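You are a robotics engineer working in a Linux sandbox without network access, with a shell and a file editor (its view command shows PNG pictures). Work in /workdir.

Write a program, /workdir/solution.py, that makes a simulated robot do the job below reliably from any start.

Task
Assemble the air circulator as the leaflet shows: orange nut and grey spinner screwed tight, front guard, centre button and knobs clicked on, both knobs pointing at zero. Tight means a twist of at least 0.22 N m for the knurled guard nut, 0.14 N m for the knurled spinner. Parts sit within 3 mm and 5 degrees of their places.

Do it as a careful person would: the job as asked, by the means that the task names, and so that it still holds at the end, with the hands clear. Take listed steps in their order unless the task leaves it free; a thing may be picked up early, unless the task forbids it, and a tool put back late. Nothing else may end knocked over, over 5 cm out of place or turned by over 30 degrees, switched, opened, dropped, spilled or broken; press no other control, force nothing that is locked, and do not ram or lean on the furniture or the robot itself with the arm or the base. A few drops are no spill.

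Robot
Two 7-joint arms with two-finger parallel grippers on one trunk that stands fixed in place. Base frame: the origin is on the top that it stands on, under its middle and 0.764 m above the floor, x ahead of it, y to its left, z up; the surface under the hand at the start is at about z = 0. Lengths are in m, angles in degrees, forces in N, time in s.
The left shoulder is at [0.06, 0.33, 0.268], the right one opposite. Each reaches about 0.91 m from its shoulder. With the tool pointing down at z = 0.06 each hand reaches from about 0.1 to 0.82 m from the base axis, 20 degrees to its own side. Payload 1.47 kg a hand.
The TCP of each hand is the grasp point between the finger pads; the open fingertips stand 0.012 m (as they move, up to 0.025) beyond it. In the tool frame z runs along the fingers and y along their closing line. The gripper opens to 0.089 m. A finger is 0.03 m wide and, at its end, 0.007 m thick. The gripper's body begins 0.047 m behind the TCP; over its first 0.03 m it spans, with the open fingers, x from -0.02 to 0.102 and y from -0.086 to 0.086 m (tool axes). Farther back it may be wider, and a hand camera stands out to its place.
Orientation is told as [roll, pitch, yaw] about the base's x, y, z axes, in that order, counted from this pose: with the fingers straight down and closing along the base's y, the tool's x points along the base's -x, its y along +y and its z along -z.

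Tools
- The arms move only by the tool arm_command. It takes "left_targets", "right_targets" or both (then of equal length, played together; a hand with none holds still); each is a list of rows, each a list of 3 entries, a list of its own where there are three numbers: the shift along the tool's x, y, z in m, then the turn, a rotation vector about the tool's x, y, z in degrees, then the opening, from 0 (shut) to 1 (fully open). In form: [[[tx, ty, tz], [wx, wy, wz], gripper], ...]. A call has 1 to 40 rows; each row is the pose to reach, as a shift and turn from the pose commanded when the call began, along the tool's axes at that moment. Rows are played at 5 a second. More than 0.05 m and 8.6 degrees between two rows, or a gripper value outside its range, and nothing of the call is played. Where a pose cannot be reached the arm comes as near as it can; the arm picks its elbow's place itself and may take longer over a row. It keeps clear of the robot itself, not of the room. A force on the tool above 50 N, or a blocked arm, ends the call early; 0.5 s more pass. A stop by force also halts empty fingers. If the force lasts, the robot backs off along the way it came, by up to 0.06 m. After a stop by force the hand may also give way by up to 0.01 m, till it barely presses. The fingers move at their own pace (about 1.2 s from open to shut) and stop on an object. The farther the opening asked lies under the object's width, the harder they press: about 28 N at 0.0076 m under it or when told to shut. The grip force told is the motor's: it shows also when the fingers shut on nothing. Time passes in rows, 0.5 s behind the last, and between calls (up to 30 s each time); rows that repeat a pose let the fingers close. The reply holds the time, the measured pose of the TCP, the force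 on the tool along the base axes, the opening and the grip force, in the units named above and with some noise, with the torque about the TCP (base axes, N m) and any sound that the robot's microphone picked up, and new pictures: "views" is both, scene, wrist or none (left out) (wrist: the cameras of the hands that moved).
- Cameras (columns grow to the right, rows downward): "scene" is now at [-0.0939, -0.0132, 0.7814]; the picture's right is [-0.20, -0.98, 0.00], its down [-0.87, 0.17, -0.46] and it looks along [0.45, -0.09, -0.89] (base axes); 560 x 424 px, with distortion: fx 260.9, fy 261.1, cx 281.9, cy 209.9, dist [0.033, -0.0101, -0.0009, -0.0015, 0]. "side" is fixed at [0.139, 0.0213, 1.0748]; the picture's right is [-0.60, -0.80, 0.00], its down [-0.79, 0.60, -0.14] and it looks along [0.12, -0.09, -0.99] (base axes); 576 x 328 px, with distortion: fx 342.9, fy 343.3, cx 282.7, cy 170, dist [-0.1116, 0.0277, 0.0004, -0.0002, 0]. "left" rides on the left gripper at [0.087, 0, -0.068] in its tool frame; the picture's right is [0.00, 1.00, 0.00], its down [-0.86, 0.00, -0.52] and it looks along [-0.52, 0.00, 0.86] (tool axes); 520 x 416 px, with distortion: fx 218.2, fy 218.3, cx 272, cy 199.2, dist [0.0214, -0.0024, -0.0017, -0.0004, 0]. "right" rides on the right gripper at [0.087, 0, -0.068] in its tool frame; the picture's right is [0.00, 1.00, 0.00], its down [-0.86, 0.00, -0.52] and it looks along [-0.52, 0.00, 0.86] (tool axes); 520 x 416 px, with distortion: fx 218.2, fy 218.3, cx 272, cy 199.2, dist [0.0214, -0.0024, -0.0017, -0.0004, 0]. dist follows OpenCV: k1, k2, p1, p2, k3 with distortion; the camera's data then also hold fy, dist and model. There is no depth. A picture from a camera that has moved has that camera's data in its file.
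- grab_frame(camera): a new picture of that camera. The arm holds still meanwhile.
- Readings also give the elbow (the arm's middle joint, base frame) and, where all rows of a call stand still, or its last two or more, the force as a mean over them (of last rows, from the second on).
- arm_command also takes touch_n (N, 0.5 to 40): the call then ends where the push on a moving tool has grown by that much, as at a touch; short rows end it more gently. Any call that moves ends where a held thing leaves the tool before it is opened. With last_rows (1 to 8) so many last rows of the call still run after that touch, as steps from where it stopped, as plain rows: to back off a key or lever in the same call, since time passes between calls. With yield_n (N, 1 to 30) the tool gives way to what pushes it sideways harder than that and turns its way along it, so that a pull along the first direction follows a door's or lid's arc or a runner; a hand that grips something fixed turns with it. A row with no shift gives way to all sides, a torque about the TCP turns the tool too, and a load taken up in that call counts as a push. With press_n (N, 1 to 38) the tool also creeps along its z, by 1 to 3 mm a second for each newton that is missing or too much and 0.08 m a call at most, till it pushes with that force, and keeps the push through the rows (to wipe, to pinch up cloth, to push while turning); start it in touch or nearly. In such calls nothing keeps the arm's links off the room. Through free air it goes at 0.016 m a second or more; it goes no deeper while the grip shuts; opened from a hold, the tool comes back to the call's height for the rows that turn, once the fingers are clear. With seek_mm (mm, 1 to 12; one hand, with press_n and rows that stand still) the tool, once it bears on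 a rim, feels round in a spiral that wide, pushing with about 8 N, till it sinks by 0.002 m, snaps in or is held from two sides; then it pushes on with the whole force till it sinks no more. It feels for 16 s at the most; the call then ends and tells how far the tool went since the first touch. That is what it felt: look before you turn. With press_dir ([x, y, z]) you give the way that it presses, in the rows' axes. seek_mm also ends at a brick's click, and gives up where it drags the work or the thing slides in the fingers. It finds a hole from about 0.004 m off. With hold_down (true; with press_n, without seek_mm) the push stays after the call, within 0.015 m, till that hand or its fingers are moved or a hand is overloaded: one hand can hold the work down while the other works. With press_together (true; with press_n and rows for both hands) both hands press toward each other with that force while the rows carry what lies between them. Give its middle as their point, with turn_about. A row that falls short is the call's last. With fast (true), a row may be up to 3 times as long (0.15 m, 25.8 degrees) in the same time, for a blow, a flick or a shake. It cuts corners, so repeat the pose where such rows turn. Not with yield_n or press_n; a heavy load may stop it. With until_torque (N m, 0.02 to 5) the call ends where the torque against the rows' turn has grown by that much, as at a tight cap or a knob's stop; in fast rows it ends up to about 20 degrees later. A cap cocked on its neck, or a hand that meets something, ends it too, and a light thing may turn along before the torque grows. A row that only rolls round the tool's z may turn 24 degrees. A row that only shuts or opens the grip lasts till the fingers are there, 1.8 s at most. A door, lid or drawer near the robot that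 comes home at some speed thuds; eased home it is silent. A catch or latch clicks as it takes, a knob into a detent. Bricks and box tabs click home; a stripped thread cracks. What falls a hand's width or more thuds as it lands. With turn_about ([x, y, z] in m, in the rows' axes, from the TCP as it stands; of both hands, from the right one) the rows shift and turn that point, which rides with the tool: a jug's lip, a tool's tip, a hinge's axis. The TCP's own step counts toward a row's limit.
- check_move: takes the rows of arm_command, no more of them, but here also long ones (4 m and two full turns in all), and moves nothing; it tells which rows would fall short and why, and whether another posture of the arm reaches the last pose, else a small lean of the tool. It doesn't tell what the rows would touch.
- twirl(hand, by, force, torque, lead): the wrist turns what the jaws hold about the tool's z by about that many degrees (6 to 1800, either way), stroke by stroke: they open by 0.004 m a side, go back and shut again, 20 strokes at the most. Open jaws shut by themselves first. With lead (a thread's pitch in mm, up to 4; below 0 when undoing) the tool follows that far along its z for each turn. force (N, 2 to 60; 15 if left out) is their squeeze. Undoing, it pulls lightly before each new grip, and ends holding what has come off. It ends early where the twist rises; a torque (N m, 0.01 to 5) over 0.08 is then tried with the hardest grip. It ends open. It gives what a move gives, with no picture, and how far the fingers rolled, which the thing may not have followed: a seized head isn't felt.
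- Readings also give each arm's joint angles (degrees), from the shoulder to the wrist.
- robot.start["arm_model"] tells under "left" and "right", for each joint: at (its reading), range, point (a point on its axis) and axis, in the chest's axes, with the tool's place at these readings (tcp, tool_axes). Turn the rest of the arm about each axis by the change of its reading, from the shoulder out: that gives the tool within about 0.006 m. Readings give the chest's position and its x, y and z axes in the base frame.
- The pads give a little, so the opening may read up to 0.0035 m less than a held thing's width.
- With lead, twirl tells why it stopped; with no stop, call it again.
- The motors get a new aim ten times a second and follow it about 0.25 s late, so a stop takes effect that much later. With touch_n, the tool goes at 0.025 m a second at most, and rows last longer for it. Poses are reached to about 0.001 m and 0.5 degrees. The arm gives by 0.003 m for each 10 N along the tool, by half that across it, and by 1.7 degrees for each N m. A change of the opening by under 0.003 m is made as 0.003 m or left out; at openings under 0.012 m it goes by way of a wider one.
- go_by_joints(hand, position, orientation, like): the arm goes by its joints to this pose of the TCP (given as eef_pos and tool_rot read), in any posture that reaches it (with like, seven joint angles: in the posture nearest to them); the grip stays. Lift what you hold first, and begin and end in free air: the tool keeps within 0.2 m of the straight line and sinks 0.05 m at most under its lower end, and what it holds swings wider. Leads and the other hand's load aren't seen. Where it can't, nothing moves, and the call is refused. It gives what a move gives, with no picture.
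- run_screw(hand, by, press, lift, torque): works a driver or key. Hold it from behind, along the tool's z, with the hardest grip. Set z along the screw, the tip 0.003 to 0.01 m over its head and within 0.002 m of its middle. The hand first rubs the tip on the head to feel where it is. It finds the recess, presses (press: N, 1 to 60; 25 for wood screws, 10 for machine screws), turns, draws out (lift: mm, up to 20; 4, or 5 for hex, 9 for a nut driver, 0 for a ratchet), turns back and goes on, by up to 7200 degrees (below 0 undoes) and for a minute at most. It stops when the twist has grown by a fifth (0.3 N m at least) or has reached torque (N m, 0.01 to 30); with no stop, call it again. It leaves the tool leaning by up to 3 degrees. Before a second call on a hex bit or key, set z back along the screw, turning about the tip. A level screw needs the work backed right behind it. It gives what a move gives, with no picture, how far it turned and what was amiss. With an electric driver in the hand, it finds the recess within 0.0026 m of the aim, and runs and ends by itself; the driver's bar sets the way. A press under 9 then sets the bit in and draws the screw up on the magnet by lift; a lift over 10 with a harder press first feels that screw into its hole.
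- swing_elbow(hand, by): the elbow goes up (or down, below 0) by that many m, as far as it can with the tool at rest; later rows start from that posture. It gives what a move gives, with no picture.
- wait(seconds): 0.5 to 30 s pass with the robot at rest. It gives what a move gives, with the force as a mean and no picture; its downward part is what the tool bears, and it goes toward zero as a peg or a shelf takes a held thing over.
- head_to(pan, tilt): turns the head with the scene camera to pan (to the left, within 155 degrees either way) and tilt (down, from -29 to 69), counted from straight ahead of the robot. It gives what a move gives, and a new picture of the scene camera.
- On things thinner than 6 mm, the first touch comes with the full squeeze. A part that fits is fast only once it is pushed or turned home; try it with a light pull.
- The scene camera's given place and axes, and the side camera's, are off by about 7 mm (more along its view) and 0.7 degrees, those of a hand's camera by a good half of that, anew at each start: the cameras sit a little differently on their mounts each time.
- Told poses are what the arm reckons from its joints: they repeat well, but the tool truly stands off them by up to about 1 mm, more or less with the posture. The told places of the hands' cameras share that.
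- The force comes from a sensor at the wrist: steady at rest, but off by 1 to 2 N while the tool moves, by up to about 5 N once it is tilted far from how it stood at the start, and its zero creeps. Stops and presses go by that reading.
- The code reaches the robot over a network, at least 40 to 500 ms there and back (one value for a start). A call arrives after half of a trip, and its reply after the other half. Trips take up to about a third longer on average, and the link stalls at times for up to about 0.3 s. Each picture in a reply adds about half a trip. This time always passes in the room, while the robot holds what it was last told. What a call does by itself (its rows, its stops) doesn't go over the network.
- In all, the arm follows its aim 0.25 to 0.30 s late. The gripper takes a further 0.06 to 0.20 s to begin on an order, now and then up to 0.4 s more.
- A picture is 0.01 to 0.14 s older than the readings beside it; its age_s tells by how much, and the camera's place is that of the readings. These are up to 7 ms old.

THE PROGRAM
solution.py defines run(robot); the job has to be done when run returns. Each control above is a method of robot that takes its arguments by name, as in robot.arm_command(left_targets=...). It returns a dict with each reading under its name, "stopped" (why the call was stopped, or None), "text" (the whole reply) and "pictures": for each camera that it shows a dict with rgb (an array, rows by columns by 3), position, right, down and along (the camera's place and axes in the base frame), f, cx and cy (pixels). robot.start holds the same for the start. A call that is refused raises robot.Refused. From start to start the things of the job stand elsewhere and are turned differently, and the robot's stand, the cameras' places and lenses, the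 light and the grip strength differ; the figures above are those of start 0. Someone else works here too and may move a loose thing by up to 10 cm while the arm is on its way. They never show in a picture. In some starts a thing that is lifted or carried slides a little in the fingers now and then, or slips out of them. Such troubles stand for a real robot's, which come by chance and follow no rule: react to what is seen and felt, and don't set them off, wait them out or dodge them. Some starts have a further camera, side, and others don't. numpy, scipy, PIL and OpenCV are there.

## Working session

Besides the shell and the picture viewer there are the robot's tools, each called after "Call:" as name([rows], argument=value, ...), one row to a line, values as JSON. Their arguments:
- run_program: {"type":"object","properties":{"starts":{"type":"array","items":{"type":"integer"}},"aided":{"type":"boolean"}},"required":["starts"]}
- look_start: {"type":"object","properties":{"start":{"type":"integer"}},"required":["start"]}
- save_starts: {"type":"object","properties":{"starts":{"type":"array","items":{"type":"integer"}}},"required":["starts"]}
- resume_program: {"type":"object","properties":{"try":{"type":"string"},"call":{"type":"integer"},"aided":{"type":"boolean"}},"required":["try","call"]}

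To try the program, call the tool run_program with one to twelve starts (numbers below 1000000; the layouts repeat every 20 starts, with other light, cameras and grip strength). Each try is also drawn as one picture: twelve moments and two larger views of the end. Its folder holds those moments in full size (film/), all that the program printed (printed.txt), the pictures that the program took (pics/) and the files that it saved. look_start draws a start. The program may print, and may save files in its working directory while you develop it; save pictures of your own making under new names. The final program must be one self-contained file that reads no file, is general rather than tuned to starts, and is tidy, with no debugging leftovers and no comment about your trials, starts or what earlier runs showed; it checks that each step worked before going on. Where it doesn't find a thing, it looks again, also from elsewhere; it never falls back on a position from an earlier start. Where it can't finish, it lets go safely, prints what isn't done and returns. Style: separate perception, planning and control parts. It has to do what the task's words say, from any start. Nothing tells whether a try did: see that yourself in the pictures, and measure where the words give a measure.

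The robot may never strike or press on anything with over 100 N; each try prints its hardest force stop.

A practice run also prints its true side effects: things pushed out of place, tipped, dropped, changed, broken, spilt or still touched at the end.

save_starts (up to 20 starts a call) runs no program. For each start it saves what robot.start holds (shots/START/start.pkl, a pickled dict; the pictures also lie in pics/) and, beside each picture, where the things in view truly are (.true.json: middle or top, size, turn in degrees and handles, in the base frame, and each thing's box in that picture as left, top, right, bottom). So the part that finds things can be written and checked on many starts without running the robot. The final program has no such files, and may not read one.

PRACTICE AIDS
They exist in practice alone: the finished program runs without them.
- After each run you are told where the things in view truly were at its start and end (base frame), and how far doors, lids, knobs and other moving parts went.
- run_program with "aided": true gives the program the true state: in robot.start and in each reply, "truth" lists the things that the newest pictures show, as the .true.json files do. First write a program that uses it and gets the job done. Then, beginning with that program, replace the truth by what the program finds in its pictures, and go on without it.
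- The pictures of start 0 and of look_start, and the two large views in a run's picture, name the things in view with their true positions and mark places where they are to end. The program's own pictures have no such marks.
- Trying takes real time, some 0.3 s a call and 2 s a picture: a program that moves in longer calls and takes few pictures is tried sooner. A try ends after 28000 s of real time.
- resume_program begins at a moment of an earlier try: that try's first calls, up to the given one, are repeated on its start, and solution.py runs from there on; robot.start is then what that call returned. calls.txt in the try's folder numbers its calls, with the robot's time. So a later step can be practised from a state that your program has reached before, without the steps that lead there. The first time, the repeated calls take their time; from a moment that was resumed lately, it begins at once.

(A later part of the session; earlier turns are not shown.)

```bash
cd /workdir; cat src/50_hand.py src/52_workplace.py
```

```text
# ---------------------------------------------------------------------------------------------
# Control
# ---------------------------------------------------------------------------------------------

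class Trouble(Exception):
    """A step did not work out."""
    patience = 5    # how often the same trouble is borne


class Slip(Trouble):
    """A part left the fingers."""
    patience = 12


class Refusal(Trouble):
    """The robot would not make a move."""


class Knock(Trouble):
    """A hand ran into something."""


class Hand:
    """One arm with its gripper and its camera."""

    def __init__(self, robot, arm):
        self.robot, self.arm, self.side = robot, arm, arm.side
        self.reading = robot.start
        self.opening = FULL_OPENING     # as commanded
        self.grip = None                # how it holds what it holds
        self.dropped_at = None          # where that was when it slipped out
        self.mount = np.zeros(6)        # correction of the camera's place
        self.wood = None
        self.sounds = ""
        self.loaded = False

    def read(self, name):
        return np.array(self.reading[f"{self.side}_{name}"])

    @property
    def position(self):
        return self.read("eef_pos")

    @property
    def axes(self):
        return Rotation.from_euler("xyz", self.read("tool_rot"), degrees=True).as_matrix() @ FINGERS_DOWN

    @property
    def pose(self):
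        camera_side = self.axes[:, 0]
        return Pose(self.position, bearing(camera_side), float(np.degrees(np.arcsin(-camera_side[2]))))

    @property
    def gap(self):
        return float(self.read("finger_gap"))

    def call(self, tool, may_stop=False, **arguments):
        """Uses one of the robot's tools; tells whether it stopped early, where it may."""
        try:
            self.reading = getattr(self.robot, tool)(**arguments)
        except self.robot.Refused as refused:
            raise Refusal(f"the {self.side} arm refused a move: {refused}") from refused
        self.sounds += " ".join(line for line in self.reading["text"].splitlines() if line.startswith("heard"))
        stopped = self.reading["stopped"] or ""
        emptied = "left the tool" in stopped
        if self.grip is not None and (emptied or self.gap < 0.2 * self.grip.part.width):
            lost, self.dropped_at, self.grip = self.grip.part, self.grip.place(self.pose), None
            raise Slip(f"the {lost.name} slipped out of the fingers")
        if stopped and not emptied and not may_stop:
            raise Knock(f"the {self.side} hand was {stopped}")
        return bool(stopped)

    def look(self):
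        view = View(self.robot.grab_frame(camera=self.side)["pictures"][self.side], self.mount, self.wood)
        self.wood = view.wood
        for faces in finger_blocks(self.gap):
            view.hide(self.position + block_points(faces) @ self.axes.T)
        return view

    def rest(self, seconds=0.5):
        self.call("wait", seconds=seconds)

    def rows(self, goal, step):
        shift = self.axes.T @ (goal.position - self.position)
        turn = Rotation.from_matrix(self.axes.T @ goal.axes).as_rotvec(degrees=True)
        count = int(np.ceil(max(np.linalg.norm(shift) / step, np.linalg.norm(turn) / 8.0, 1.0)))
        return [(share * shift, share * turn) for share in np.arange(1, count + 1) / count]

    def play(self, rows, **options):
        targets = [[list(map(float, shift)), list(map(float, turn)), self.opening / FULL_OPENING]
                   for shift, turn in rows]
        return self.call("arm_command", **{f"{self.side}_targets": targets}, **options)

    def stay(self, count=1, **options):
        return self.play([(np.zeros(3), np.zeros(3))] * count, **options)

    def open(self, opening):
        self.grip, self.opening = None, min(opening, FULL_OPENING)
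        self.stay()

    def shut(self):
        self.opening = 0.0
        self.stay()

    def miss(self, goal):
        """How far the tool is from a pose; a degree counts as a millimetre."""
        turn = Rotation.from_matrix(self.axes.T @ goal.axes).magnitude()
        return max(np.linalg.norm(goal.position - self.position), 0.001 * np.degrees(turn))

    def move(self, goal, within=0.003, step=0.025):
        """Goes straight to a pose, and corrects till it is there."""
        for _ in range(3):
            if self.miss(goal) <= within:
                return
            self.play(self.rows(goal, step)[:40])
        if self.miss(goal) > max(within, 0.004):
            raise Trouble(f"the {self.side} hand cannot get to where it is needed")

    def swing(self, goal):
        """Goes round the arm's base to a pose, by its joints, so that the elbow stays up."""
        for pose in self.arm.path(self.pose, goal, 0.15, 80.0):
            joints, reached = self.arm.solve([pose])
            orientation = Rotation.from_matrix(pose.axes @ FINGERS_DOWN).as_euler("xyz", degrees=True)
            if reached[0]:
                with suppress(Refusal):
                    self.call("go_by_joints", hand=self.side, position=pose.position.tolist(),
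                              orientation=orientation.tolist(), like=joints[0].tolist())
                    continue
            for between in self.arm.path(self.pose, pose, 0.15, 40.0):
                self.play(self.rows(between, 0.04))

    def feel(self, goal, way=-UP, step=0.002, force=3.0):
        """Lines up with a pose, then goes slowly this way toward it; tells whether it touched something."""
        shift, turn = self.rows(goal, 1.0)[-1]
        way = self.axes.T @ way
        left = np.linspace(shift @ way, 0.0, int(np.clip(shift @ way / step, 1, 40)) + 1)[1:]
        return self.play([(shift - distance * way, turn) for distance in left], touch_n=force, may_stop=True)

    def bear_on(self, goal):
        """Goes down onto something at this pose and at once a little farther, since a light thing wanders under a bare touch."""
        self.play(self.rows(goal.shifted(-0.003 * UP), 0.004), may_stop=True)

    def press(self, force):
        """Pushes straight down, giving way sideways."""
        self.stay(8, press_n=force, yield_n=1.0, press_dir=(-self.axes[2]).tolist(), may_stop=True)
        self.loaded = force > 1.0

    def settle(self, force):
        """Pushes till the tool sinks no more."""
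        for _ in range(5):
            before = self.position[2]
            self.press(force)
            if before - self.position[2] < 0.0004:
                return

    def ease(self):
        """Takes off the load of a push, so that the tool does not spring when it comes free."""
        if self.loaded:
            self.press(1.0)

    def press_till_click(self, forces, beyond=0):
        """Pushes harder and harder, then beyond that by some millimetres; tells whether it clicked."""
        for force in forces:
            if "snap" not in self.sounds:
                self.press(force)
        for _ in range(beyond):
            if "snap" not in self.sounds and not self.reading["stopped"]:
                self.play([(-0.001 * self.axes[2], np.zeros(3))] * 2, may_stop=True)
        self.ease()
        return "snap" in self.sounds

    def twirl(self, turns, lead, torque):
        """Screws on by up to so many turns; tells how many it made and whether the twist rose."""
        stopped = self.call("twirl", hand=self.side, by=360.0 * max(turns, -5.0), force=25.0, lead=lead,
                            torque=torque, may_stop=True)
        self.opening = self.gap
        return self.reading["fingers rolled"] / 360.0, stopped

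    def twist(self):
        """The torque about the upright that the tool bears: the mean of the last reading and a new one."""
        last = self.read("moment")[2]
        self.rest()
        return float(last + self.read("moment")[2]) / 2


class Workplace:
    """Moves the hands clear of things, and keeps the scene up to date by looking."""

    def __init__(self, robot):
        self.robot = robot
        self.hands = [Hand(robot, Arm(robot.start, side)) for side in ("left", "right")]
        self.working = self.hands[0]
        self.scene = Scene()
        self.planner = Planner([hand.arm for hand in self.hands], self.scene)

    def outfit(self, hand):
        """Points on a hand and on what it holds, and the obstacles for them."""
        return hand_points(max(hand.opening, hand.gap), hand.grip), self.scene.solids(self.scene.held if hand.grip else None)

    def travel(self, hand, goal):
        """Goes up, across and down to a pose; a part is carried no higher than it has to be."""
        poses = [hand.pose] + hand.arm.path(hand.pose, goal)
        if hand.grip is not None:
            legs = [(end.position[2], end) for end in self.planner.low_way(poses, *self.outfit(hand))]
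        else:
            lowest = min(hand.position[2], goal.position[2])
            height = 0.32 if self.scene.stand is None else self.planner.transit_height(poses, *self.outfit(hand), lowest)
            legs = [(max(height, hand.position[2]), goal.at(max(height, goal.position[2])))]
        for height, end in legs:
            hand.move(hand.pose.at(height), within=0.005, step=0.04)
            hand.swing(end)
        hand.move(goal)

    def park(self, hand):
        if hand.miss(hand.arm.parking()) > 0.02:
            self.travel(hand, hand.arm.parking())

    def use(self, arm):
        """The hand of this arm, with the other one out of its way."""
        chosen, other = self.hands if self.hands[0].arm is arm else self.hands[::-1]
        self.park(other)
        self.working = chosen
        return chosen

    def look_from(self, hand, point, roll):
        self.use(hand.arm)
        pose = self.planner.viewpoint(hand.arm, point, roll)
        self.travel(hand, pose.at(self.planner.transit_height([pose], *self.outfit(hand), point[2])))
        return hand.look()

    def overview(self):
        """Finds the board and the stand roughly, with the head."""
        for hand in self.hands:
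            self.park(hand)
        for pan, tilt in ((0.0, 62.0), (-25.0, 58.0), (25.0, 58.0), (0.0, 48.0)):
            view = View(self.robot.head_to(pan=pan, tilt=tilt)["pictures"]["scene"])
            board = find_board([view])
            found = search([view], STAND, board, least=0.3) if board else []
            if found:
                self.scene.board = replace(board, half=np.maximum(board.half, BOARD_HALF))
                self.scene.stand = replace(found[0], yaw=stand_bearing([view], found[0].position))
                return
        raise Trouble("the motor stand is nowhere to be seen")

    def calibrate(self, hand):
        """Finds how the hand's camera sits, from views of the stand from all sides."""
        views = []
        for roll, aside, z in ((-80, 0.08, 0.27), (-130, 0.0, 0.2), (-40, 0.0, 0.2),
                               (40, 0.0, 0.2), (130, 0.0, 0.2), (80, -0.08, 0.27)):
            middle = self.scene.stand.to_base(np.array([-0.03, 0.0, z]))
            views.append(self.look_from(hand, middle + aside * unit(hand.arm.azimuth(middle) + 90.0), roll))
            if len(views) == 1:
                for found in recognise(views[0], STAND, around(self.scene.stand.position, 0.12), height=0.004):
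                    self.scene.stand = replace(found, position=at_height(found.position, BOARD_TOP))
        stand = fit(views, STAND.outlines, self.scene.stand, yaw=3.0, mount=hand.mount)
        if stand.quality < 0.55:
            hand.mount[:] = 0.0
            return False
        self.scene.stand = stand
        return True

    def board_view(self, hand, ahead, aside, roll):
        point = self.scene.board.place.to_base(np.array([ahead, aside * np.sign(hand.arm.base[1]), 0.32]))
        return self.look_from(hand, point, wrap(self.scene.board.place.yaw + roll - hand.arm.azimuth(point)))

    def prepare(self):
        """Gets to know the cameras and the place of everything."""
        self.overview()
        views = []
        for hand in self.hands:
            if not any(self.calibrate(hand) for _ in range(3)):
                raise Trouble("the motor stand does not show clearly")
            views.append(self.board_view(hand, 0.05, 0.19, 0.0))
        board = find_board(views)
        if board is not None and np.allclose(board.half, BOARD_HALF, atol=0.03):
            self.scene.board = board
        self.identify(views)
        self.survey()

    def sighting(self, views, item, area):
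        """The best place in this area at which the views show a part like this item and no other item."""
        scene, part = self.scene, item.part
        others = [scene.target(other, 0.0) if other.mounted else other.place.position for other in scene.items
                  if other.part is part and other is not item and other.place is not None]
        found = [place for view in views for place in recognise(view, part, area, 2)
                 if all(level_distance(place.position, other) > part.radius for other in others)]
        best = max(found, key=lambda place: place.quality, default=None)
        return best and replace(best, yaw=scene.board.place.yaw)

    def identify(self, views):
        """Gives the loose items whose places are not known those that show on the board in these views."""
        for item in self.scene.loose():
            item.place = item.place or self.sighting(views, item, self.scene.board)

    def tour(self):
        """Views of the board from more and more sides."""
        for spot in ((0.05, 0.19, 0.0), (0.0, 0.27, 60.0), (0.0, 0.10, -60.0), (-0.04, 0.25, -70.0), (0.08, 0.08, 50.0)):
            for hand in sorted(self.hands, key=lambda hand: hand.miss(hand.arm.parking()), reverse=True):
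                yield self.board_view(hand, *spot)

    def survey(self):
        """Looks on till every loose item is found."""
        views = self.tour()
        while unseen := [item for item in self.scene.loose() if item.place is None]:
            view = next(views, None)
            if view is None:
                raise Trouble(f"the {unseen[0].part.name} is nowhere to be seen")
            self.identify([view])

    def look_round(self, point):
        """Views of a point from three sides, with the hand that gets there best."""
        hand = min(self.hands, key=lambda hand: abs(hand.arm.radius(point) - 0.35) - 0.1 * (hand is self.working))
        hand.open(FULL_OPENING)
        rolls = (-115.0, 0.0, 115.0) if hand.arm.roll(hand.pose) < 0.0 else (115.0, 0.0, -115.0)
        return [self.look_from(hand, point, roll) for roll in rolls]

    def guesses(self, views, item):
        """Places anywhere on the table, in any attitude, at which the views may show this item; the best first."""
        part, scene = item.part, self.scene
        alike = [scene.target(other, other.part.seat + other.part.looks.middle) if other.mounted else other.middle
                 for other in scene.items if other is not item and not other.lost and other.part.colour == part.colour]
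        table = Area(Place(at_height(scene.board.place.position, 0.004), scene.board.place.yaw), scene.board.half + 0.2)
        places = [examine(views, part, point) for point in blobs(views, part, table, 6)
                  if all(np.linalg.norm(point - middle) > 0.015 for middle in alike)]
        return sorted((place for place in places if place.quality > 0.45), key=lambda place: -place.quality)

    def find(self, item):
        """Looks for a lost item round the place where it was last, then over the stand, then everywhere."""
        part, last, views = item.part, item.place, []
        for more in (lambda: self.look_round(at_height(last.position, np.clip(last.position[2] + 0.15, 0.19, 0.3))),
                     lambda: self.look_round(at_height(self.scene.stand.position, 0.3)), self.tour):
            views += more()
            for guess in self.guesses(views, item)[:2]:
                item.place = guess
                close = self.look_round(item.middle + (0.09 + part.radius) * UP)
                item.place = examine(close, part, item.middle)
                if item.place.quality > 0.6:
                    stayed = np.linalg.norm(item.place.position - last.position) < 0.008
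                    item.lost, item.astray = False, not self.lies_ready(close, item) or item.astray and stayed
                    return
                item.place = last

    def lies_ready(self, views, item):
        """Whether an item stands upright on its socket or in plain view on the board; if so, it is placed exactly."""
        part, place, scene = item.part, item.place, self.scene
        if part is NUT and place.tilt > 90.0:
            item.place = place = Place(place.to_base(part.height * UP), tip=place.tip * tipping(180.0, 0.0))
        if scene.on_socket(item):
            item.place = Place(at_height(place.position, scene.target(item, part.rests)[2]))
            return True
        if (place.tilt > 20.0 or abs(place.position[2] - BOARD_TOP) > 0.005
                or scene.board.inset(place.position) < 0.6 * part.radius):
            return False
        upright = Place(at_height(item.middle, BOARD_TOP))
        upright = fit(views, part.outlines, pull_in(views[-1], part.outlines, upright, 0.004))
        if upright.quality > 0.5:
            item.place = upright
        return upright.quality > 0.5

    def locate(self, hand, item):
        """Measures where a loose item is, from where the hand stands."""
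        view, part = hand.look(), item.part
        place = fit([view], part.outlines, pull_in(view, part.outlines, item.place, 0.006))
        if place.quality < 0.5:
            place = self.sighting([view], item, around(item.place.position, 0.13))
            if place is None or self.scene.ground(place.position) != self.scene.ground(item.place.position):
                item.astray = True
                raise Trouble(f"the {part.name} is not where it was")
        yaw = pointer_bearing(view, place.position) if part is KNOB else item.place.yaw
        if yaw is None:
            item.astray = True
            raise Trouble("the knob's pointer does not show")
        return replace(place, yaw=yaw)

    def stand_in(self, view, radius):
        """The stand as this view shows it, no farther than radius from where it was."""
        scene, outlines = self.scene, self.scene.stand_outlines()
        guess = pull_in(view, outlines, scene.stand, radius)
        if radius > 0.05 and not scene.guarded:
            guess = next(iter(recognise(view, STAND, around(scene.stand.position, radius))), guess)
        stand = fit([view], outlines, guess, yaw=1e-3 if scene.guarded else 3.0)
        return replace(stand, position=at_height(stand.position, BOARD_TOP))

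    def inspect_stand(self, hand):
        """Measures where the stand is, and so that all on it sits right: from where the hand is, or from above."""
        above = at_height(self.scene.stand.position, 0.28)
        for view in chain([hand.look()], (self.look_from(hand, above, roll) for roll in (0.0, 90.0, -90.0))):
            if hand.grip is not None:
                view.hide(hand.position + hand.grip.points() @ hand.axes.T)
            for radius in (0.004, 0.12):
                stand = self.stand_in(view, radius)
                if stand.quality > 0.42:
                    self.scene.stand = stand
                    return
        raise Trouble("the motor stand does not show as it should")

    def shows_seated(self, view, item):
        """Whether the item's colours or its outlines show on its seat."""
        seat = Place(self.scene.target(item, item.part.seat))
        outlines = [outline for outline in item.part.outlines if not outline.hole]
        return bool(search([view], item.part, around(seat.position, 0.004), least=0.75)
                    or fit([view], outlines, pull_in(view, outlines, seat, 0.003)).quality > 0.4)
```

```bash
cd /workdir; cat src/60_job.py; cat dev/hooks.py
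```

```text
# ---------------------------------------------------------------------------------------------
# The job
# ---------------------------------------------------------------------------------------------

class Moved(Trouble):
    """A part is not where the plan had it, but its new place is known."""
    patience = 20


class Assembly:
    """Takes the parts from the board and fastens them on the stand, in the leaflet's order."""

    # Where a part is tried on its place, as distances and angles from the hand's heading.
    TRIALS = [(0.0, 0)] + [(0.002, angle) for angle in (0, 180, 60, 240, 120, 300)] + [
        (0.004, angle) for angle in (0, 180, 36, 216, 144, 324, 72, 252, 108, 288)]

    def __init__(self, robot):
        self.place = Workplace(robot)
        self.scene, self.planner = self.place.scene, self.place.planner
        self.faults = []

    def run(self):
        """Works through the items; after a mishap it finds out how things stand and goes on from there."""
        self.place.prepare()
        troubles, shaken = Counter(), False
        while loose := self.scene.loose():
            try:
                if shaken:
                    self.free(self.place.working)
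                    shaken = False
                self.advance(loose)
            except Trouble as trouble:
                print(f"Mishap: {trouble}.")
                troubles.update([str(trouble), type(trouble)])
                if troubles[str(trouble)] > trouble.patience or troubles[Knock] > 2:
                    return
                if not isinstance(trouble, Moved):
                    shaken = True
                    self.doubt()

    def doubt(self):
        """Notes that the item in work may no longer be where it was, unless the hand still holds it."""
        hand, item = self.place.working, self.scene.held
        if item is not None and not item.mounted and hand.grip is None:
            item.place, item.lost = hand.dropped_at or item.place, True
            hand.dropped_at = None

    def advance(self, loose):
        """Takes the next step: gets back an item that went astray, or else mounts the one that is due."""
        for item in loose:
            if item.lost or item.astray:
                self.retrieve(item)
                return
        if loose[0].part is REAR_GUARD:
            for later in loose[1:]:
                self.make_handy(later)
        self.mount(loose[0])

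    def retrieve(self, item):
        """Finds an item, and brings it to the board or turns it a quarter toward upright if it needs that."""
        rotor, option = self.scene.item(ROTOR), None
        self.scene.held = item
        if item.lost:
            self.place.find(item)
        if item.astray and not item.lost:
            option = self.planner.relocation(item)
        if option is not None:
            self.relocate(item, *option[1:])
            item.lost, item.astray = True, False
        elif item.lost or item.astray:
            if item.part is not SPINNER or not rotor.mounted:
                raise Trouble(f"the {item.part.name} " + ("is nowhere to be seen" if item.lost else "is out of reach"))
            print("Taking the rotor off again to get at the spinner.")
            rotor.place, rotor.astray, rotor.mounted = Place(self.scene.target(rotor, ROTOR.seat)), True, False
            item.lost = True

    def withdraw(self):
        """Sets down what is held, and takes the hands away."""
        with suppress(Trouble):
            self.free(self.place.working)
        for hand in self.place.hands:
            with suppress(Trouble):
                self.place.park(hand)

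    def free(self, hand):
        """Leaves the hand empty and in free air, whatever it was doing."""
        hand.ease()
        if hand.grip is not None:
            item = self.scene.held
            self.put_down(hand, item, *self.planner.setting_down(hand.arm, hand.grip, item))
            item.lost = item.astray
            return
        if not hand.opening:
            hand.open(hand.gap + 0.012)
        if abs(hand.pose.lean) > 10.0 and hand.position[2] < 0.15:
            hand.move(hand.pose.backed(0.06))

    def make_handy(self, item):
        """Moves an item that lies awkwardly to a better spot; returns the plan to mount it."""
        for _ in range(3):
            plan = self.planner.mounting(item)
            if plan is not None and (plan.cost < 2.5 or self.scene.on_socket(item)):
                break
            option = self.planner.relocation(item)
            if option is None or plan is not None and option[0] > plan.cost - 0.7:
                break
            self.relocate(item, *option[1:])
        return plan

    def relocate(self, item, plan, spot):
        hand = self.grasp(item, plan)
        if self.lift(hand, item):
            self.put_down(hand, item, spot, plan.put_heading)

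    def grasp(self, item, plan):
        """Brings a hand to an item, follows it by eye where it lies in plain view, and closes on it; returns that hand."""
        hand, part, planned = self.place.use(plan.arm), item.part, item.place
        self.scene.held = item
        hand.open(plan.opening)
        self.place.travel(hand, plan.grip.pose_on(planned, plan.pick_heading).backed(0.10))
        for looks in range(0 if item.astray or self.scene.on_socket(item) and part is not KNOB else 6):
            before, item.place = item.place, self.place.locate(hand, item)
            if (level_distance(item.place.position, planned.position) > 0.008
                    or abs(wrap(item.place.yaw - planned.yaw)) > 12.0):
                raise Moved(f"the {part.name} has moved")
            if looks and level_distance(item.place.position, before.position) < 0.0015:
                break
            hand.move(plan.grip.pose_on(item.place, plan.pick_heading).backed(0.035))
        self.close_on(hand, item, plan.grip, plan.pick_heading)
        return hand

    def close_on(self, hand, item, grip, heading):
        part, pose = item.part, grip.pose_on(item.place, heading)
        hand.move(pose.backed(0.035))
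        if hand.feel(pose, pose.axes[:, 2], step=0.004):
            if hand.miss(pose) > (0.007 if item.astray else 0.002):
                raise Trouble(f"the fingers came down on something at the {part.name}")
            hand.move(hand.pose.backed(0.001), within=0.0007)
        hand.shut()
        if not max(0.001, part.width - 0.004) < hand.gap < part.width + (0.007 if item.astray else 0.004):
            raise Trouble(f"the fingers did not close on the {part.name}")
        hand.grip = grip if item.astray else grip.taken(hand.pose, item.place)

    def lift(self, hand, item):
        """Takes the grasped item up; lets it go instead where a light pull shows that it is fast on the stand."""
        part, start = item.part, hand.pose
        if self.scene.on_socket(item) and hand.feel(start.shifted(0.006 * UP), UP):
            hand.move(start, within=0.001)
            self.let_go(hand, part)
            return False
        foot = item.place.position
        on_shaft = foot[2] > 0.06 and level_distance(foot, self.scene.stand.position) < part.radius + 0.01
        free = self.scene.target(item, part.meets)[2] if on_shaft or self.scene.on_socket(item) else 0.0
        hand.move(start.shifted((max(free - foot[2], 0.0) + 0.012) * UP))
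        hand.move(self.planner.way_out(hand.pose, *self.place.outfit(hand)))
        return True

    def let_go(self, hand, part):
        hand.ease()
        hand.open(part.width + 0.016)
        hand.move(hand.pose.shifted(0.04 * UP), step=0.015)

    def put_down(self, hand, item, spot, heading):
        pose = hand.grip.pose(spot, heading)
        self.place.travel(hand, pose.shifted(0.015 * UP))
        hand.feel(pose.shifted(-0.005 * UP))
        place = hand.grip.place(hand.pose)
        item.place = replace(place, position=at_height(place.position, spot[2]))
        self.let_go(hand, item.part)

    def mount(self, item):
        part, plan = item.part, self.make_handy(item)
        self.scene.held = item
        if plan is None:
            raise Trouble(f"no hand can bring the {part.name} to the stand")
        hand = self.place.use(plan.arm)
        self.place.travel(hand, plan.grip.pose(self.scene.target(item, max(part.meets + 0.04, 0.16)), plan.put_heading))
        self.place.inspect_stand(hand)
        self.grasp(item, plan)
        if self.lift(hand, item):
            heading = self.scene.stand.yaw - hand.grip.turn if part is KNOB else plan.put_heading
            self.place.travel(hand, hand.grip.pose(self.scene.target(item, part.meets + 0.014), heading))
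            if part not in (KNOB, REAR_GUARD, FRONT_GUARD):
                self.place.inspect_stand(hand)
            self.put_on(hand, item, heading)
            if part.click_top:
                self.click(hand, item, plan.grip)
            elif part.lies_loose:
                self.let_go(hand, part)
        if part.lead:
            self.screw(hand, item)
        if part is KNOB and abs(self.pointer_error(hand, item)) > 5.0:
            self.faults.append("a knob is fast but does not point at zero")
        hand.move(hand.pose.at(max(hand.position[2], 0.2)))
        if part.lies_loose and not self.place.shows_seated(hand.look(), item):
            raise Trouble(f"the {part.name} is not on its place")
        item.mounted = True
        with suppress(Trouble):
            self.place.inspect_stand(hand)

    def put_on(self, hand, item, heading):
        """Lowers the held part till it rests on its place, feeling round for the way in.

        It may have slid in the fingers, so a first touch beside the way in tells the height to get below.
        """
        part = item.part
        deepest = hand.grip.pose(self.scene.target(item, part.rests - 0.009), heading)

        def touch(distance, angle):
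            goal = deepest.shifted(distance * unit(heading + angle))
            hand.move(goal.at(hand.position[2] - 0.005))
            if not hand.feel(goal):
                raise Trouble(f"the {part.name} met nothing where its place should be")
            return hand.position[2]

        hand.sounds, item.turns = "", 0.0
        rim = touch(0.0055, 90.0)
        for trial in self.TRIALS:
            hand.move(hand.pose.at(max(hand.position[2], rim) + 0.010))
            rim = max(rim, touch(*trial))
            hand.settle(3.0 if part.rim_grip else 7.0)
            if hand.position[2] < min(rim - 0.004, deepest.position[2] + 0.02):
                return
            hand.ease()
        raise Trouble(f"the {part.name} does not go onto its place")

    def click(self, hand, item, grip):
        """Pushes a part home: first in the grip, then from above with the shut fingers."""
        part = item.part
        clicked = hand.press_till_click(np.arange(10.0, part.grip_push + 1.0, 7.0))
        self.let_go(hand, part)
        if clicked:
            return
        if part is KNOB:
            self.aim(hand, item, grip)
        push = self.planner.push(hand.arm, item, hand.pose.heading)
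        if push is None:
            raise Trouble(f"the fingers cannot get at the {part.name} to push it")
        hand.shut()
        self.place.travel(hand, push.shifted(0.010 * UP))
        hand.bear_on(push)
        clicked = hand.press_till_click((17.0, 24.0, 31.0, 38.0), beyond=3)
        hand.move(hand.pose.shifted(0.03 * UP))
        if not clicked:
            raise Trouble(f"the {part.name} did not click")

    def pointer_error(self, hand, item):
        """Looks at the knob under the hand; tells how far it would have to turn to point at zero."""
        hand.move(hand.pose.at(0.17))
        item.place = self.place.locate(hand, item)
        self.place.inspect_stand(hand)
        return wrap(self.scene.stand.yaw - item.place.yaw)

    def aim(self, hand, item, grip):
        """Turns a knob that sits loose on its pin to zero; once it has clicked, it turns no more."""
        item.place, pose = Place(self.scene.target(item, KNOB.rests)), hand.pose
        for _ in range(6):
            error = self.pointer_error(hand, item)
            if not self.scene.on_socket(item) or abs(error) > 25.0:
                break
            if abs(error) < 2.2:
                return
            self.place.travel(hand, pose)
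            self.close_on(hand, item, grip, pose.heading)
            hand.move(hand.grip.pose(hand.grip.place(hand.pose).position, hand.pose.heading + error), within=0.0007)
            self.let_go(hand, KNOB)
        raise Trouble("the knob does not sit on its pin pointing at zero")

    def screw(self, hand, item):
        """Runs a nut down its thread and tightens it; one that binds on the way is undone."""
        part, tight = item.part, False
        needed = 1000.0 * (part.rests - part.seat) / part.lead
        level = Grip.nominal(part, 0.0, 0.0).pose(self.scene.target(item, part.seat + 0.0025), 0.0).position[2]
        hand.ease()
        hand.open(part.width + 0.012)
        for _ in range(int(needed) + 7):
            hand.move(Pose(at_height(hand.position, level), hand.pose.heading), within=0.001)
            turns, stiff = hand.twirl(1.0, part.lead, 0.07)
            item.turns += turns
            tight = stiff and self.tighten(hand, item)
            if tight:
                break
        if item.turns < needed - 2.5:
            hand.twirl(-item.turns - 2.0, -part.lead, part.twist)
            hand.open(part.width + 0.016)
            item.turns = 0.0
            raise Trouble(f"the {part.name} binds on its thread")
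        hand.move(hand.pose.shifted(0.04 * UP), step=0.015)
        if not tight:
            raise Trouble(f"the {part.name} does not get tight")

    def tighten(self, hand, item):
        """Turns a nut on in small steps, with a push that keeps the stand still; tells whether it got tight.

        It is tight at the full twist, or where it bears most of that again and again.
        """
        part, shares, tight = item.part, [], False
        hand.move(Pose(hand.position, hand.arm.azimuth(hand.position) + 30.0))
        zero = hand.twist()
        hand.shut()
        hand.press(6.0)
        while not tight and len(shares) < 40:
            hand.play([(np.zeros(3), np.array([0.0, 0.0, 2.0]))] * 2)
            item.turns += 2.0 / 360.0
            shares.append((hand.twist() - zero) / part.twist)
            tight = shares[-1] > 1.0 or sum(share > 0.8 for share in shares) > 6
        hand.ease()
        hand.open(part.width + 0.016)
        return tight


def run(robot):
    assembly = Assembly(robot)
    try:
        assembly.run()
    except Trouble as trouble:
        print(f"Stopped: {trouble}.")
    assembly.withdraw()
    undone = assembly.faults + [f"the {item.part.name} is not mounted" for item in assembly.scene.loose()]
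    print(f"Not done: {'; '.join(undone)}." if undone else "The air circulator is assembled.")


# ---- development hooks ----
import pickle, sys, time, traceback
np.set_printoptions(precision=4, suppress=True, linewidth=220)
_LOG = open('log.txt', 'w'); _N = [0, 0]; _CUR = {}
def log(*a): print(*a, file=_LOG, flush=True)
_print = print
def print(*a, **k):
    _print(*a, **k)
    if 'file' not in k: log('>>>', *a)
def _where():
    f = sys._getframe(2); names = []
    while f:
        n = f.f_code.co_name
        if n in ('grasp', 'lift', 'find', 'free', 'shows_seated', 'look_at_stand', 'put_down', 'put_on', 'click', 'screw', 'mount', 'calibrate', 'inspect_stand', 'locate', 'board_view', 'park', 'travel', 'let_go', 'recover', 'feel', 'press', 'ease', 'held_change', 'check', 'shift_stand', 'tighten', 'push_home', 'verify', 'aim', 'close_on', 'bear_on', 'pointer_error'): names.append(n)
        if 'item' in f.f_locals and hasattr(f.f_locals['item'], 'part') and 'item' not in _CUR: _CUR['item'] = f.f_locals['item']
        f = f.f_back
    it = _CUR.pop('item', None)
    return (it.part.name.split()[0] if it else '-'), '.'.join(names[::-1][-3:])
_call = Hand.call
def call(self, tool, may_stop=False, **kw):
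    w = _where(); _N[0] += 1
    try: return _call(self, tool, may_stop, **kw)
    except Refusal as e:
        log('   REFUSED', tool, e); raise
    finally:
        r = self.reading; rows = kw.get(self.side + '_targets')
        extra = [l[:110] for l in r['text'].split('\n') if not l.startswith(('clock', 'left_', 'right_', 'chest', 'head pan', 'left joints', 'right joints', 'taken', 'truth', 'stops so far'))]
        p = self.pose
        log(f"{r['clock']:6.1f} {self.side[0]} {w[0]}:{w[1]} {tool[:6]}{len(rows) if rows else ''}", kw.get('press_n', ''), p.position, f"h{p.heading:.1f} l{p.lean:.1f} F{self.read('contact_force').round(1)} Mz{self.read('moment')[2]} g{self.gap} q3 {self.read('joint angles')[2]:.0f}", *extra)
Hand.call = call
class _Spy:
    def __init__(s, robot): s.r = robot; s.last = None
    def __getattr__(s, k): return getattr(s.r, k)
    def grab_frame(s, **kw): s.last = s.r.grab_frame(**kw); return s.last
_look = Hand.look
def look(self):
    v = _look(self); w = _where(); _N[1] += 1
    d = dict(v.picture); d.update(hand=self.side, tcp=self.position, axes=self.axes, gap=self.gap, truth=self.robot.last.get('truth'), mount=self.mount.copy(),
                                  grip=None if self.grip is None else (self.grip.part.name, self.grip.lean, self.grip.foot, self.grip.turn), wood=v.wood)
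    sc = _JOB[0].scene
    d['scene'] = dict(stand=(sc.stand.position, sc.stand.yaw), items=[(i.part.name, None if i.place is None else (i.place.position, i.place.yaw), i.mounted) for i in sc.items])
    name = f'{_N[1]:03d}_{w[0]}_{w[1].split(".")[-1]}.pkl'; pickle.dump(d, open(name, 'wb')); v.truth = d['truth']; _CUR['view'] = v
    t = ''
    if self.grip is not None and d['truth']:
        T = _truth(v, self.grip.part, self.grip.place(self.pose).position)
        if T: t = f'held est-true {(self.grip.place(self.pose).position - T.position) * 1e3} tilt {T.tilt} yaw {wrap(self.grip.place(self.pose).yaw - T.yaw):.1f}'
    log('       look', name, t); return v
Hand.look = look
_KEY = {'stand': 'motor', 'knob': 'knob', 'rear guard': 'rear fan', 'guard nut': 'nut', 'rotor': 'rotor', 'spinner': 'spinner', 'front guard': 'front fan', 'centre button': 'button'}
def _truth(v, part, near):
    out = []
    for t in v.truth or []:
        if _KEY[part.name] in t['name']:
            y = t['yaw'] + 90; c = np.array(t['centre'])
            if part.name == 'stand': c = c + 0.038 * unit(y)
            if part.name == 'rotor': c = c + about_z(y) @ [0.0031, 0.0037, 0]
            out.append(Place(at_height(c, t['foot_top_z'][0]), y, t['tilt']))
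    return min(out, key=lambda p: level_distance(p.position, near), default=None)
def _report(tag, part, p):
    if p is None: return log('       ', tag, 'NONE')
    T = _truth(_CUR['view'], part, p.position)
    log('       ', tag, p.position, f'yaw {p.yaw:.1f} q{p.quality:.2f}', f'err {((p.position - T.position) * 1e3).round(1)} {wrap(p.yaw - T.yaw):.1f} tilt {T.tilt}' if T else '')
def _wrap(cls, name, after):
    f = getattr(cls, name)
    def g(self, *a, **k):
        r = f(self, *a, **k); after(self, r, *a); return r
    g.__name__ = name; setattr(cls, name, g)
_wrap(Workplace, 'locate', lambda s, r, hand, item, *a: _report('locate', item.part, r))
_wrap(Workplace, 'inspect_stand', lambda s, r, *a: _report('stand', STAND, s.scene.stand))
_wrap(Workplace, 'find', lambda s, r, hand, item, *a: _report('found', item.part, item.place))
_wrap(Workplace, 'shows_seated', lambda s, r, *a: log('        seated', r))
_wrap(Workplace, 'calibrate', lambda s, r, hand: (_report('calibrated', STAND, s.scene.stand), log('        mount', hand.mount, r)))
_wrap(Workplace, 'identify', lambda s, r, *a: log('        items', [(i.part.name[:5], None if i.place is None else (i.place.position[:2].round(3).tolist(), round(i.place.quality, 2))) for i in s.scene.loose()], s.scene.board))
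def _plan(p): return None if p is None else f'{p.arm.side} lean {p.grip.lean} pick {p.pick_heading:.0f} put {p.put_heading:.0f} cost {p.cost:.1f}'
_wrap(Assembly, 'make_handy', lambda s, r, item: log('        PLAN', item.part.name, _plan(r)))
_wrap(Planner, 'relocation', lambda s, r, item: log('        RELOC', item.part.name, r and (round(r[0], 1), _plan(r[1]), r[2])))
_put_on = Assembly.put_on
def put_on(self, hand, item, heading):
    if item.part in (KNOB, FRONT_GUARD): hand.look()
    return _put_on(self, hand, item, heading)
Assembly.put_on = put_on
_wrap(Assembly, 'close_on', lambda s, r, hand, *a: hand.look())
_JOB = []
_init = Assembly.__init__
def init(self, robot): _JOB.append(self); _init(self, robot)
Assembly.__init__ = init
_run = run
def run(robot):
    t0 = time.process_time(); t1 = time.time()
    try: _run(_Spy(robot))
    except Exception: log(traceback.format_exc()); raise
    finally: _print('cpu %.0f real %.0f calls %d looks %d' % (time.process_time() - t0, time.time() - t1, *_N))
```

```bash
cd /workdir; cat dev/t_plan2.py dev/t_stray.py dev/lib.py dev/ed.py lg.sh dev/v3.py dev/t_sum.py
```

```text
import sys; A=sys.argv[1:]; sys.argv=sys.argv[:1]
src=open('dev/t_plan.py').read().split("if __name__")[0]; exec(src)
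def lying(part,xy,tilt,b,sc):
    tip=tipping(tilt,b); mid=at_height(xy,sc.ground(at_height(xy,0))+part.half_height(tilt))
    return Place(mid-tip.apply(part.height/2*UP),tip=tip)
rng=np.random.default_rng(int(A[0]))
for n in range(int(A[1])):
    s=int(rng.integers(20)); st=pickle.load(open(f'shots/{s}/start.pkl','rb')); sc=scene_of(s); P=Planner([Arm(st,'left'),Arm(st,'right')],sc)
    k=int(rng.choice([0,5,5,7,7])); it=sc.items[k]
    for j in sc.items[:k]: j.mounted=True
    while True:
        xy=sc.stand.position+rng.uniform(0.07,0.25)*unit(rng.uniform(0,360))
        if min(so.distance(at_height(xy,sc.ground(xy)+0.01)) for so in sc.solids(it))>it.part.radius*0.7 and xy[0]>0.15: break
    tilt=float(rng.choice([90,180])); it.place=lying(it.part,xy,tilt,rng.uniform(0,360),sc); it.astray=True
    out=f'{s} {it.part.name[:7]} t{tilt:.0f} at {sc.stand.to_local(xy)[:2]*1e3//1}'; t0=time.time()
    for step in range(5):
        r=P.relocation(it)
        if r is None: out+=' NONE'; break
        c,p,spot=r; g=p.grip; pick=g.pose_on(it.place,p.pick_heading); put=g.pose(spot,p.put_heading)
        low=lambda pose:(pose.position[2]+(hand_points(it.part.width)@pose.axes[2]).min())*1e3
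        out+=f' | {p.arm.side[0]} {pick.lean:.0f}>{put.lean:.0f} t{g.tilt:.0f} c{p.cost:.1f} low {low(pick)-sc.ground(it.middle)*1e3:.1f},{low(put)-9:.1f} d{level_distance(spot,it.middle):.2f}'
        if not g.tilt: break
        it.place=lying(it.part,spot,g.tilt,p.put_heading,sc)
    print(out,'%.0fs'%(time.time()-t0),flush=True)
exec(open('dev/lib.py').read())
# usage: t_stray.py run:part:look,look,.. ...
P={p.name.split()[0]:p for p in ALL}; P['nut']=NUT; P['button']=BUTTON
def ld(run,n):
    f=sorted(glob.glob(f'runs/*{run}/{int(n):03d}_*.pkl'))[-1]; d=pickle.load(open(f,'rb')); v=View(d,d['mount'],d['wood']); v.d=d
    for b in finger_blocks(d['gap']): v.hide(d['tcp']+block_points(b)@d['axes'].T)
    return v
def draw(v,part,pl,size=250):
    pts=pl.to_base(rings(*[p for e in part.looks.edges for p in e.profile])); px=v.project(pts)
    c=(px.max(0)+px.min(0))/2; h=(px.max(0)-px.min(0)).max()/2*1.25+8; k=size/(2*h)
    im=cv2.warpAffine(np.ascontiguousarray(v.picture['rgb'][:,:,::-1]),np.array([[k,0,size/2-k*c[0]],[0,k,size/2-k*c[1]]]),(size,size),flags=cv2.INTER_CUBIC)
    for u in ((px-c)*k+size/2)[::2]: cv2.circle(im,tuple(np.round(u).astype(int)),1,(0,255,0),-1)
    return im
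if __name__=='__main__':
  ims=[]
  for a in sys.argv[1:]:
    run,name,ns=a.split(':'); part=P[name]; vs=[ld(run,n) for n in ns.split(',')]
    T={tuple(t['centre']):t['tilt'] for v in vs for t in v.d['truth'] if KEY[part.name] in t['name']}
    t0=time.time(); pts=blobs(vs,part,Area(Place(np.array([0.4,0,0.004])),np.array([0.35,0.65])),4); t1=time.time()
    print(a,'truth',T,f'{t1-t0:.1f}s')
    res=[]
    for p in pts:
        pl=examine(vs,part,p); c=pl.to_base(part.height/2*UP); res.append(pl)
        ax=pl.axes[:,2]; ax=ax*np.sign(ax[2])
        print('   ',(p*1e3).round(),'->',(c*1e3).round(1),f'tilt {pl.tilt:.0f} q {pl.quality:.2f} err {min([np.linalg.norm(c-t) for t in T],default=1)*1e3:.1f}')
    if res: ims+=[draw(v,part,max(res,key=lambda p:p.quality)) for v in vs[:3]]
  print(f'{(time.time()-t1)/max(1,len(pts)):.1f}s each'); tile(ims,6,'v/a.png')
import pickle,glob,sys,time,json,os
for _f in sorted(glob.glob('/workdir/src/*.py')): exec(compile(open(_f).read(),_f,'exec'))
sys.path.insert(0,'/workdir/dev'); from crop import grid as tile
np.set_printoptions(precision=2,suppress=True,linewidth=200)
def load(f,mount=np.zeros(6)):
    d=pickle.load(open(f,'rb')); v=View(d,mount); v.d=d
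    if d.get('hand'):
        for b in finger_blocks(d['gap']): v.hide(d['tcp']+block_points(b)@d['axes'].T)
    return v
KEY={'stand':'motor','knob':'knob','rear guard':'rear fan','guard nut':'nut','rotor':'rotor','spinner':'spinner','front guard':'front fan','centre button':'button'}
def truths(v,part):
    out=[]
    for t in v.d['truth']:
        if KEY[part.name] in t['name']:
            y=t['yaw']+90; c=np.array(t['centre'])
            if part.name=='stand': c=c+0.038*unit(y)
            if part.name=='rotor': c=c+about_z(y)@[0.0031,0.0037,0]
            out.append(Place(at_height(c,t['foot_top_z'][0]),y))
    return sorted(out,key=lambda p:np.linalg.norm(p.position-v.d['tcp']))
def show(v,outs,place,scale=3,pad=12,size=380):
    im=cv2.resize(np.ascontiguousarray((v.picture['rgb']*(0.5+0.5*v.clear[...,None])).astype(np.uint8)[:,:,::-1]),None,fx=scale,fy=scale,interpolation=cv2.INTER_CUBIC); allp=[]
    for o in outs:
        _,px,_=contour(v,o,place); allp.append(px); e=trace(v,o,place,1.5)
        for u in (px+.5)*scale-.5: cv2.circle(im,tuple(np.round(u).astype(int)),2,(0,0,255),-1)
        for u in (e[1]+.5)*scale-.5: cv2.circle(im,tuple(np.round(u).astype(int)),2,(0,255,0),-1)
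    a=np.vstack(allp); c=(a.max(0)+a.min(0))/2*scale; h=((a.max(0)-a.min(0)).max()/2+pad)*scale
    s=size/(2*h); return cv2.warpAffine(im,np.array([[s,0,size/2-s*c[0]],[0,s,size/2-s*c[1]]]),(size,size))
ALL=(STAND,KNOB,REAR_GUARD,NUT,ROTOR,SPINNER,FRONT_GUARD,BUTTON)
def scene_from(d):
    sc=Scene(); sc.stand=Place(*d['scene']['stand'])
    for it,(n,p,m) in zip(sc.items,d['scene']['items']): it.mounted=m; it.place=None if p is None else Place(*p)
    return sc
def grip_from(d):
    name,lean,foot,turn=d['grip']; return Grip([p for p in ALL if p.name==name][0],lean,foot,turn)
def sub(p,*pairs):
    p='/workdir/src/'+p if '/' not in p else p
    s=open(p).read()
    for a,b in pairs:
        assert a in s,(p,a); s=s.replace(a,b)
    open(p,'w').write(s)
def cut(p,start,end,new):
    p='/workdir/src/'+p if '/' not in p else p
    s=open(p).read(); a=s.index(start); b=s.index(end,a+1) if end else len(s); open(p,'w').write(s[:a]+new+s[b:])
# usage: lg.sh START [pattern] ; latest log of that start
D=$(ls -d runs/*_start$1 | sort | tail -1); echo $D
if [ -n "$2" ]; then grep -nE "$2" $D/log.txt | cut -c1-${3:-200}; else cut -c1-200 $D/log.txt; fi
exec(open('dev/lib.py').read())
# usage: v3.py cols run_start:prefix ... : whole looks
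ims=[]
for a in sys.argv[2:]:
    s,p=a.split(':'); f=sorted(glob.glob(f'runs/*{s}/{p}*.pkl'))[-1]
    im=np.ascontiguousarray(pickle.load(open(f,'rb'))['rgb'][:,:,::-1]); cv2.putText(im,s+' '+os.path.basename(f)[:-4],(3,14),0,0.5,(0,255,255),1); ims.append(im)
tile(ims,int(sys.argv[1]),'v/a.png')
import sys,glob,re,os
for d in sorted(glob.glob(sys.argv[1])):
    if not os.path.exists(d+'/log.txt'): continue
    L=open(d+'/log.txt').read().splitlines()
    pecks=[];cur=None;tw={};maxF=0;clicks=[];twirls={};minq=1;last=''
    for l in L:
        m=re.match(r'\s*([\d.]+) (\w) (\w+):(\S+) ',l)
        if m:
            part,step=m.group(3),m.group(4)
            if step.endswith('put_on.feel'):
                if cur!=part or 'put_on' not in last: pecks.append([part[:2],0]); cur=part
                pecks[-1][1]+=1
            last=step
            f=re.search(r'F\[(.*?)\]',l)
            if f: maxF=max(maxF,sum(float(x)**2 for x in f.group(1).split())**.5)
            if 'tighten' in step:
                z=re.search(r'Mz(-?[\d.]+)',l); tw.setdefault(part[:2],[]).append(float(z.group(1)))
            if 'twirl' in l: twirls.setdefault(part[:2],[]).append('s' if 'stopped' in l else '.')
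            if 'snap' in l: clicks.append(part[:2]+str(round(float(f.group(1).split()[2]))))
            if 'crack' in l or 'thud' in l: clicks.append('!!'+l[-30:])
        m=re.search(r'stand \[.*q([\d.]+)',l)
        if m: minq=min(minq,float(m.group(1)))
    t=[re.match(r'\s*([\d.]+) ',l) for l in L]; t=[x for x in t if x]
    print(os.path.basename(d)[4:], ' '.join(f'{p}{n-1}' for p,n in pecks),'|',' '.join(f"{k}:{''.join(twirls.get(k,''))}{max(v):.2f}" for k,v in tw.items()),'|',' '.join(clicks),f'| F{maxF:.0f} q{minq} t{t[-1].group(1)}')
```

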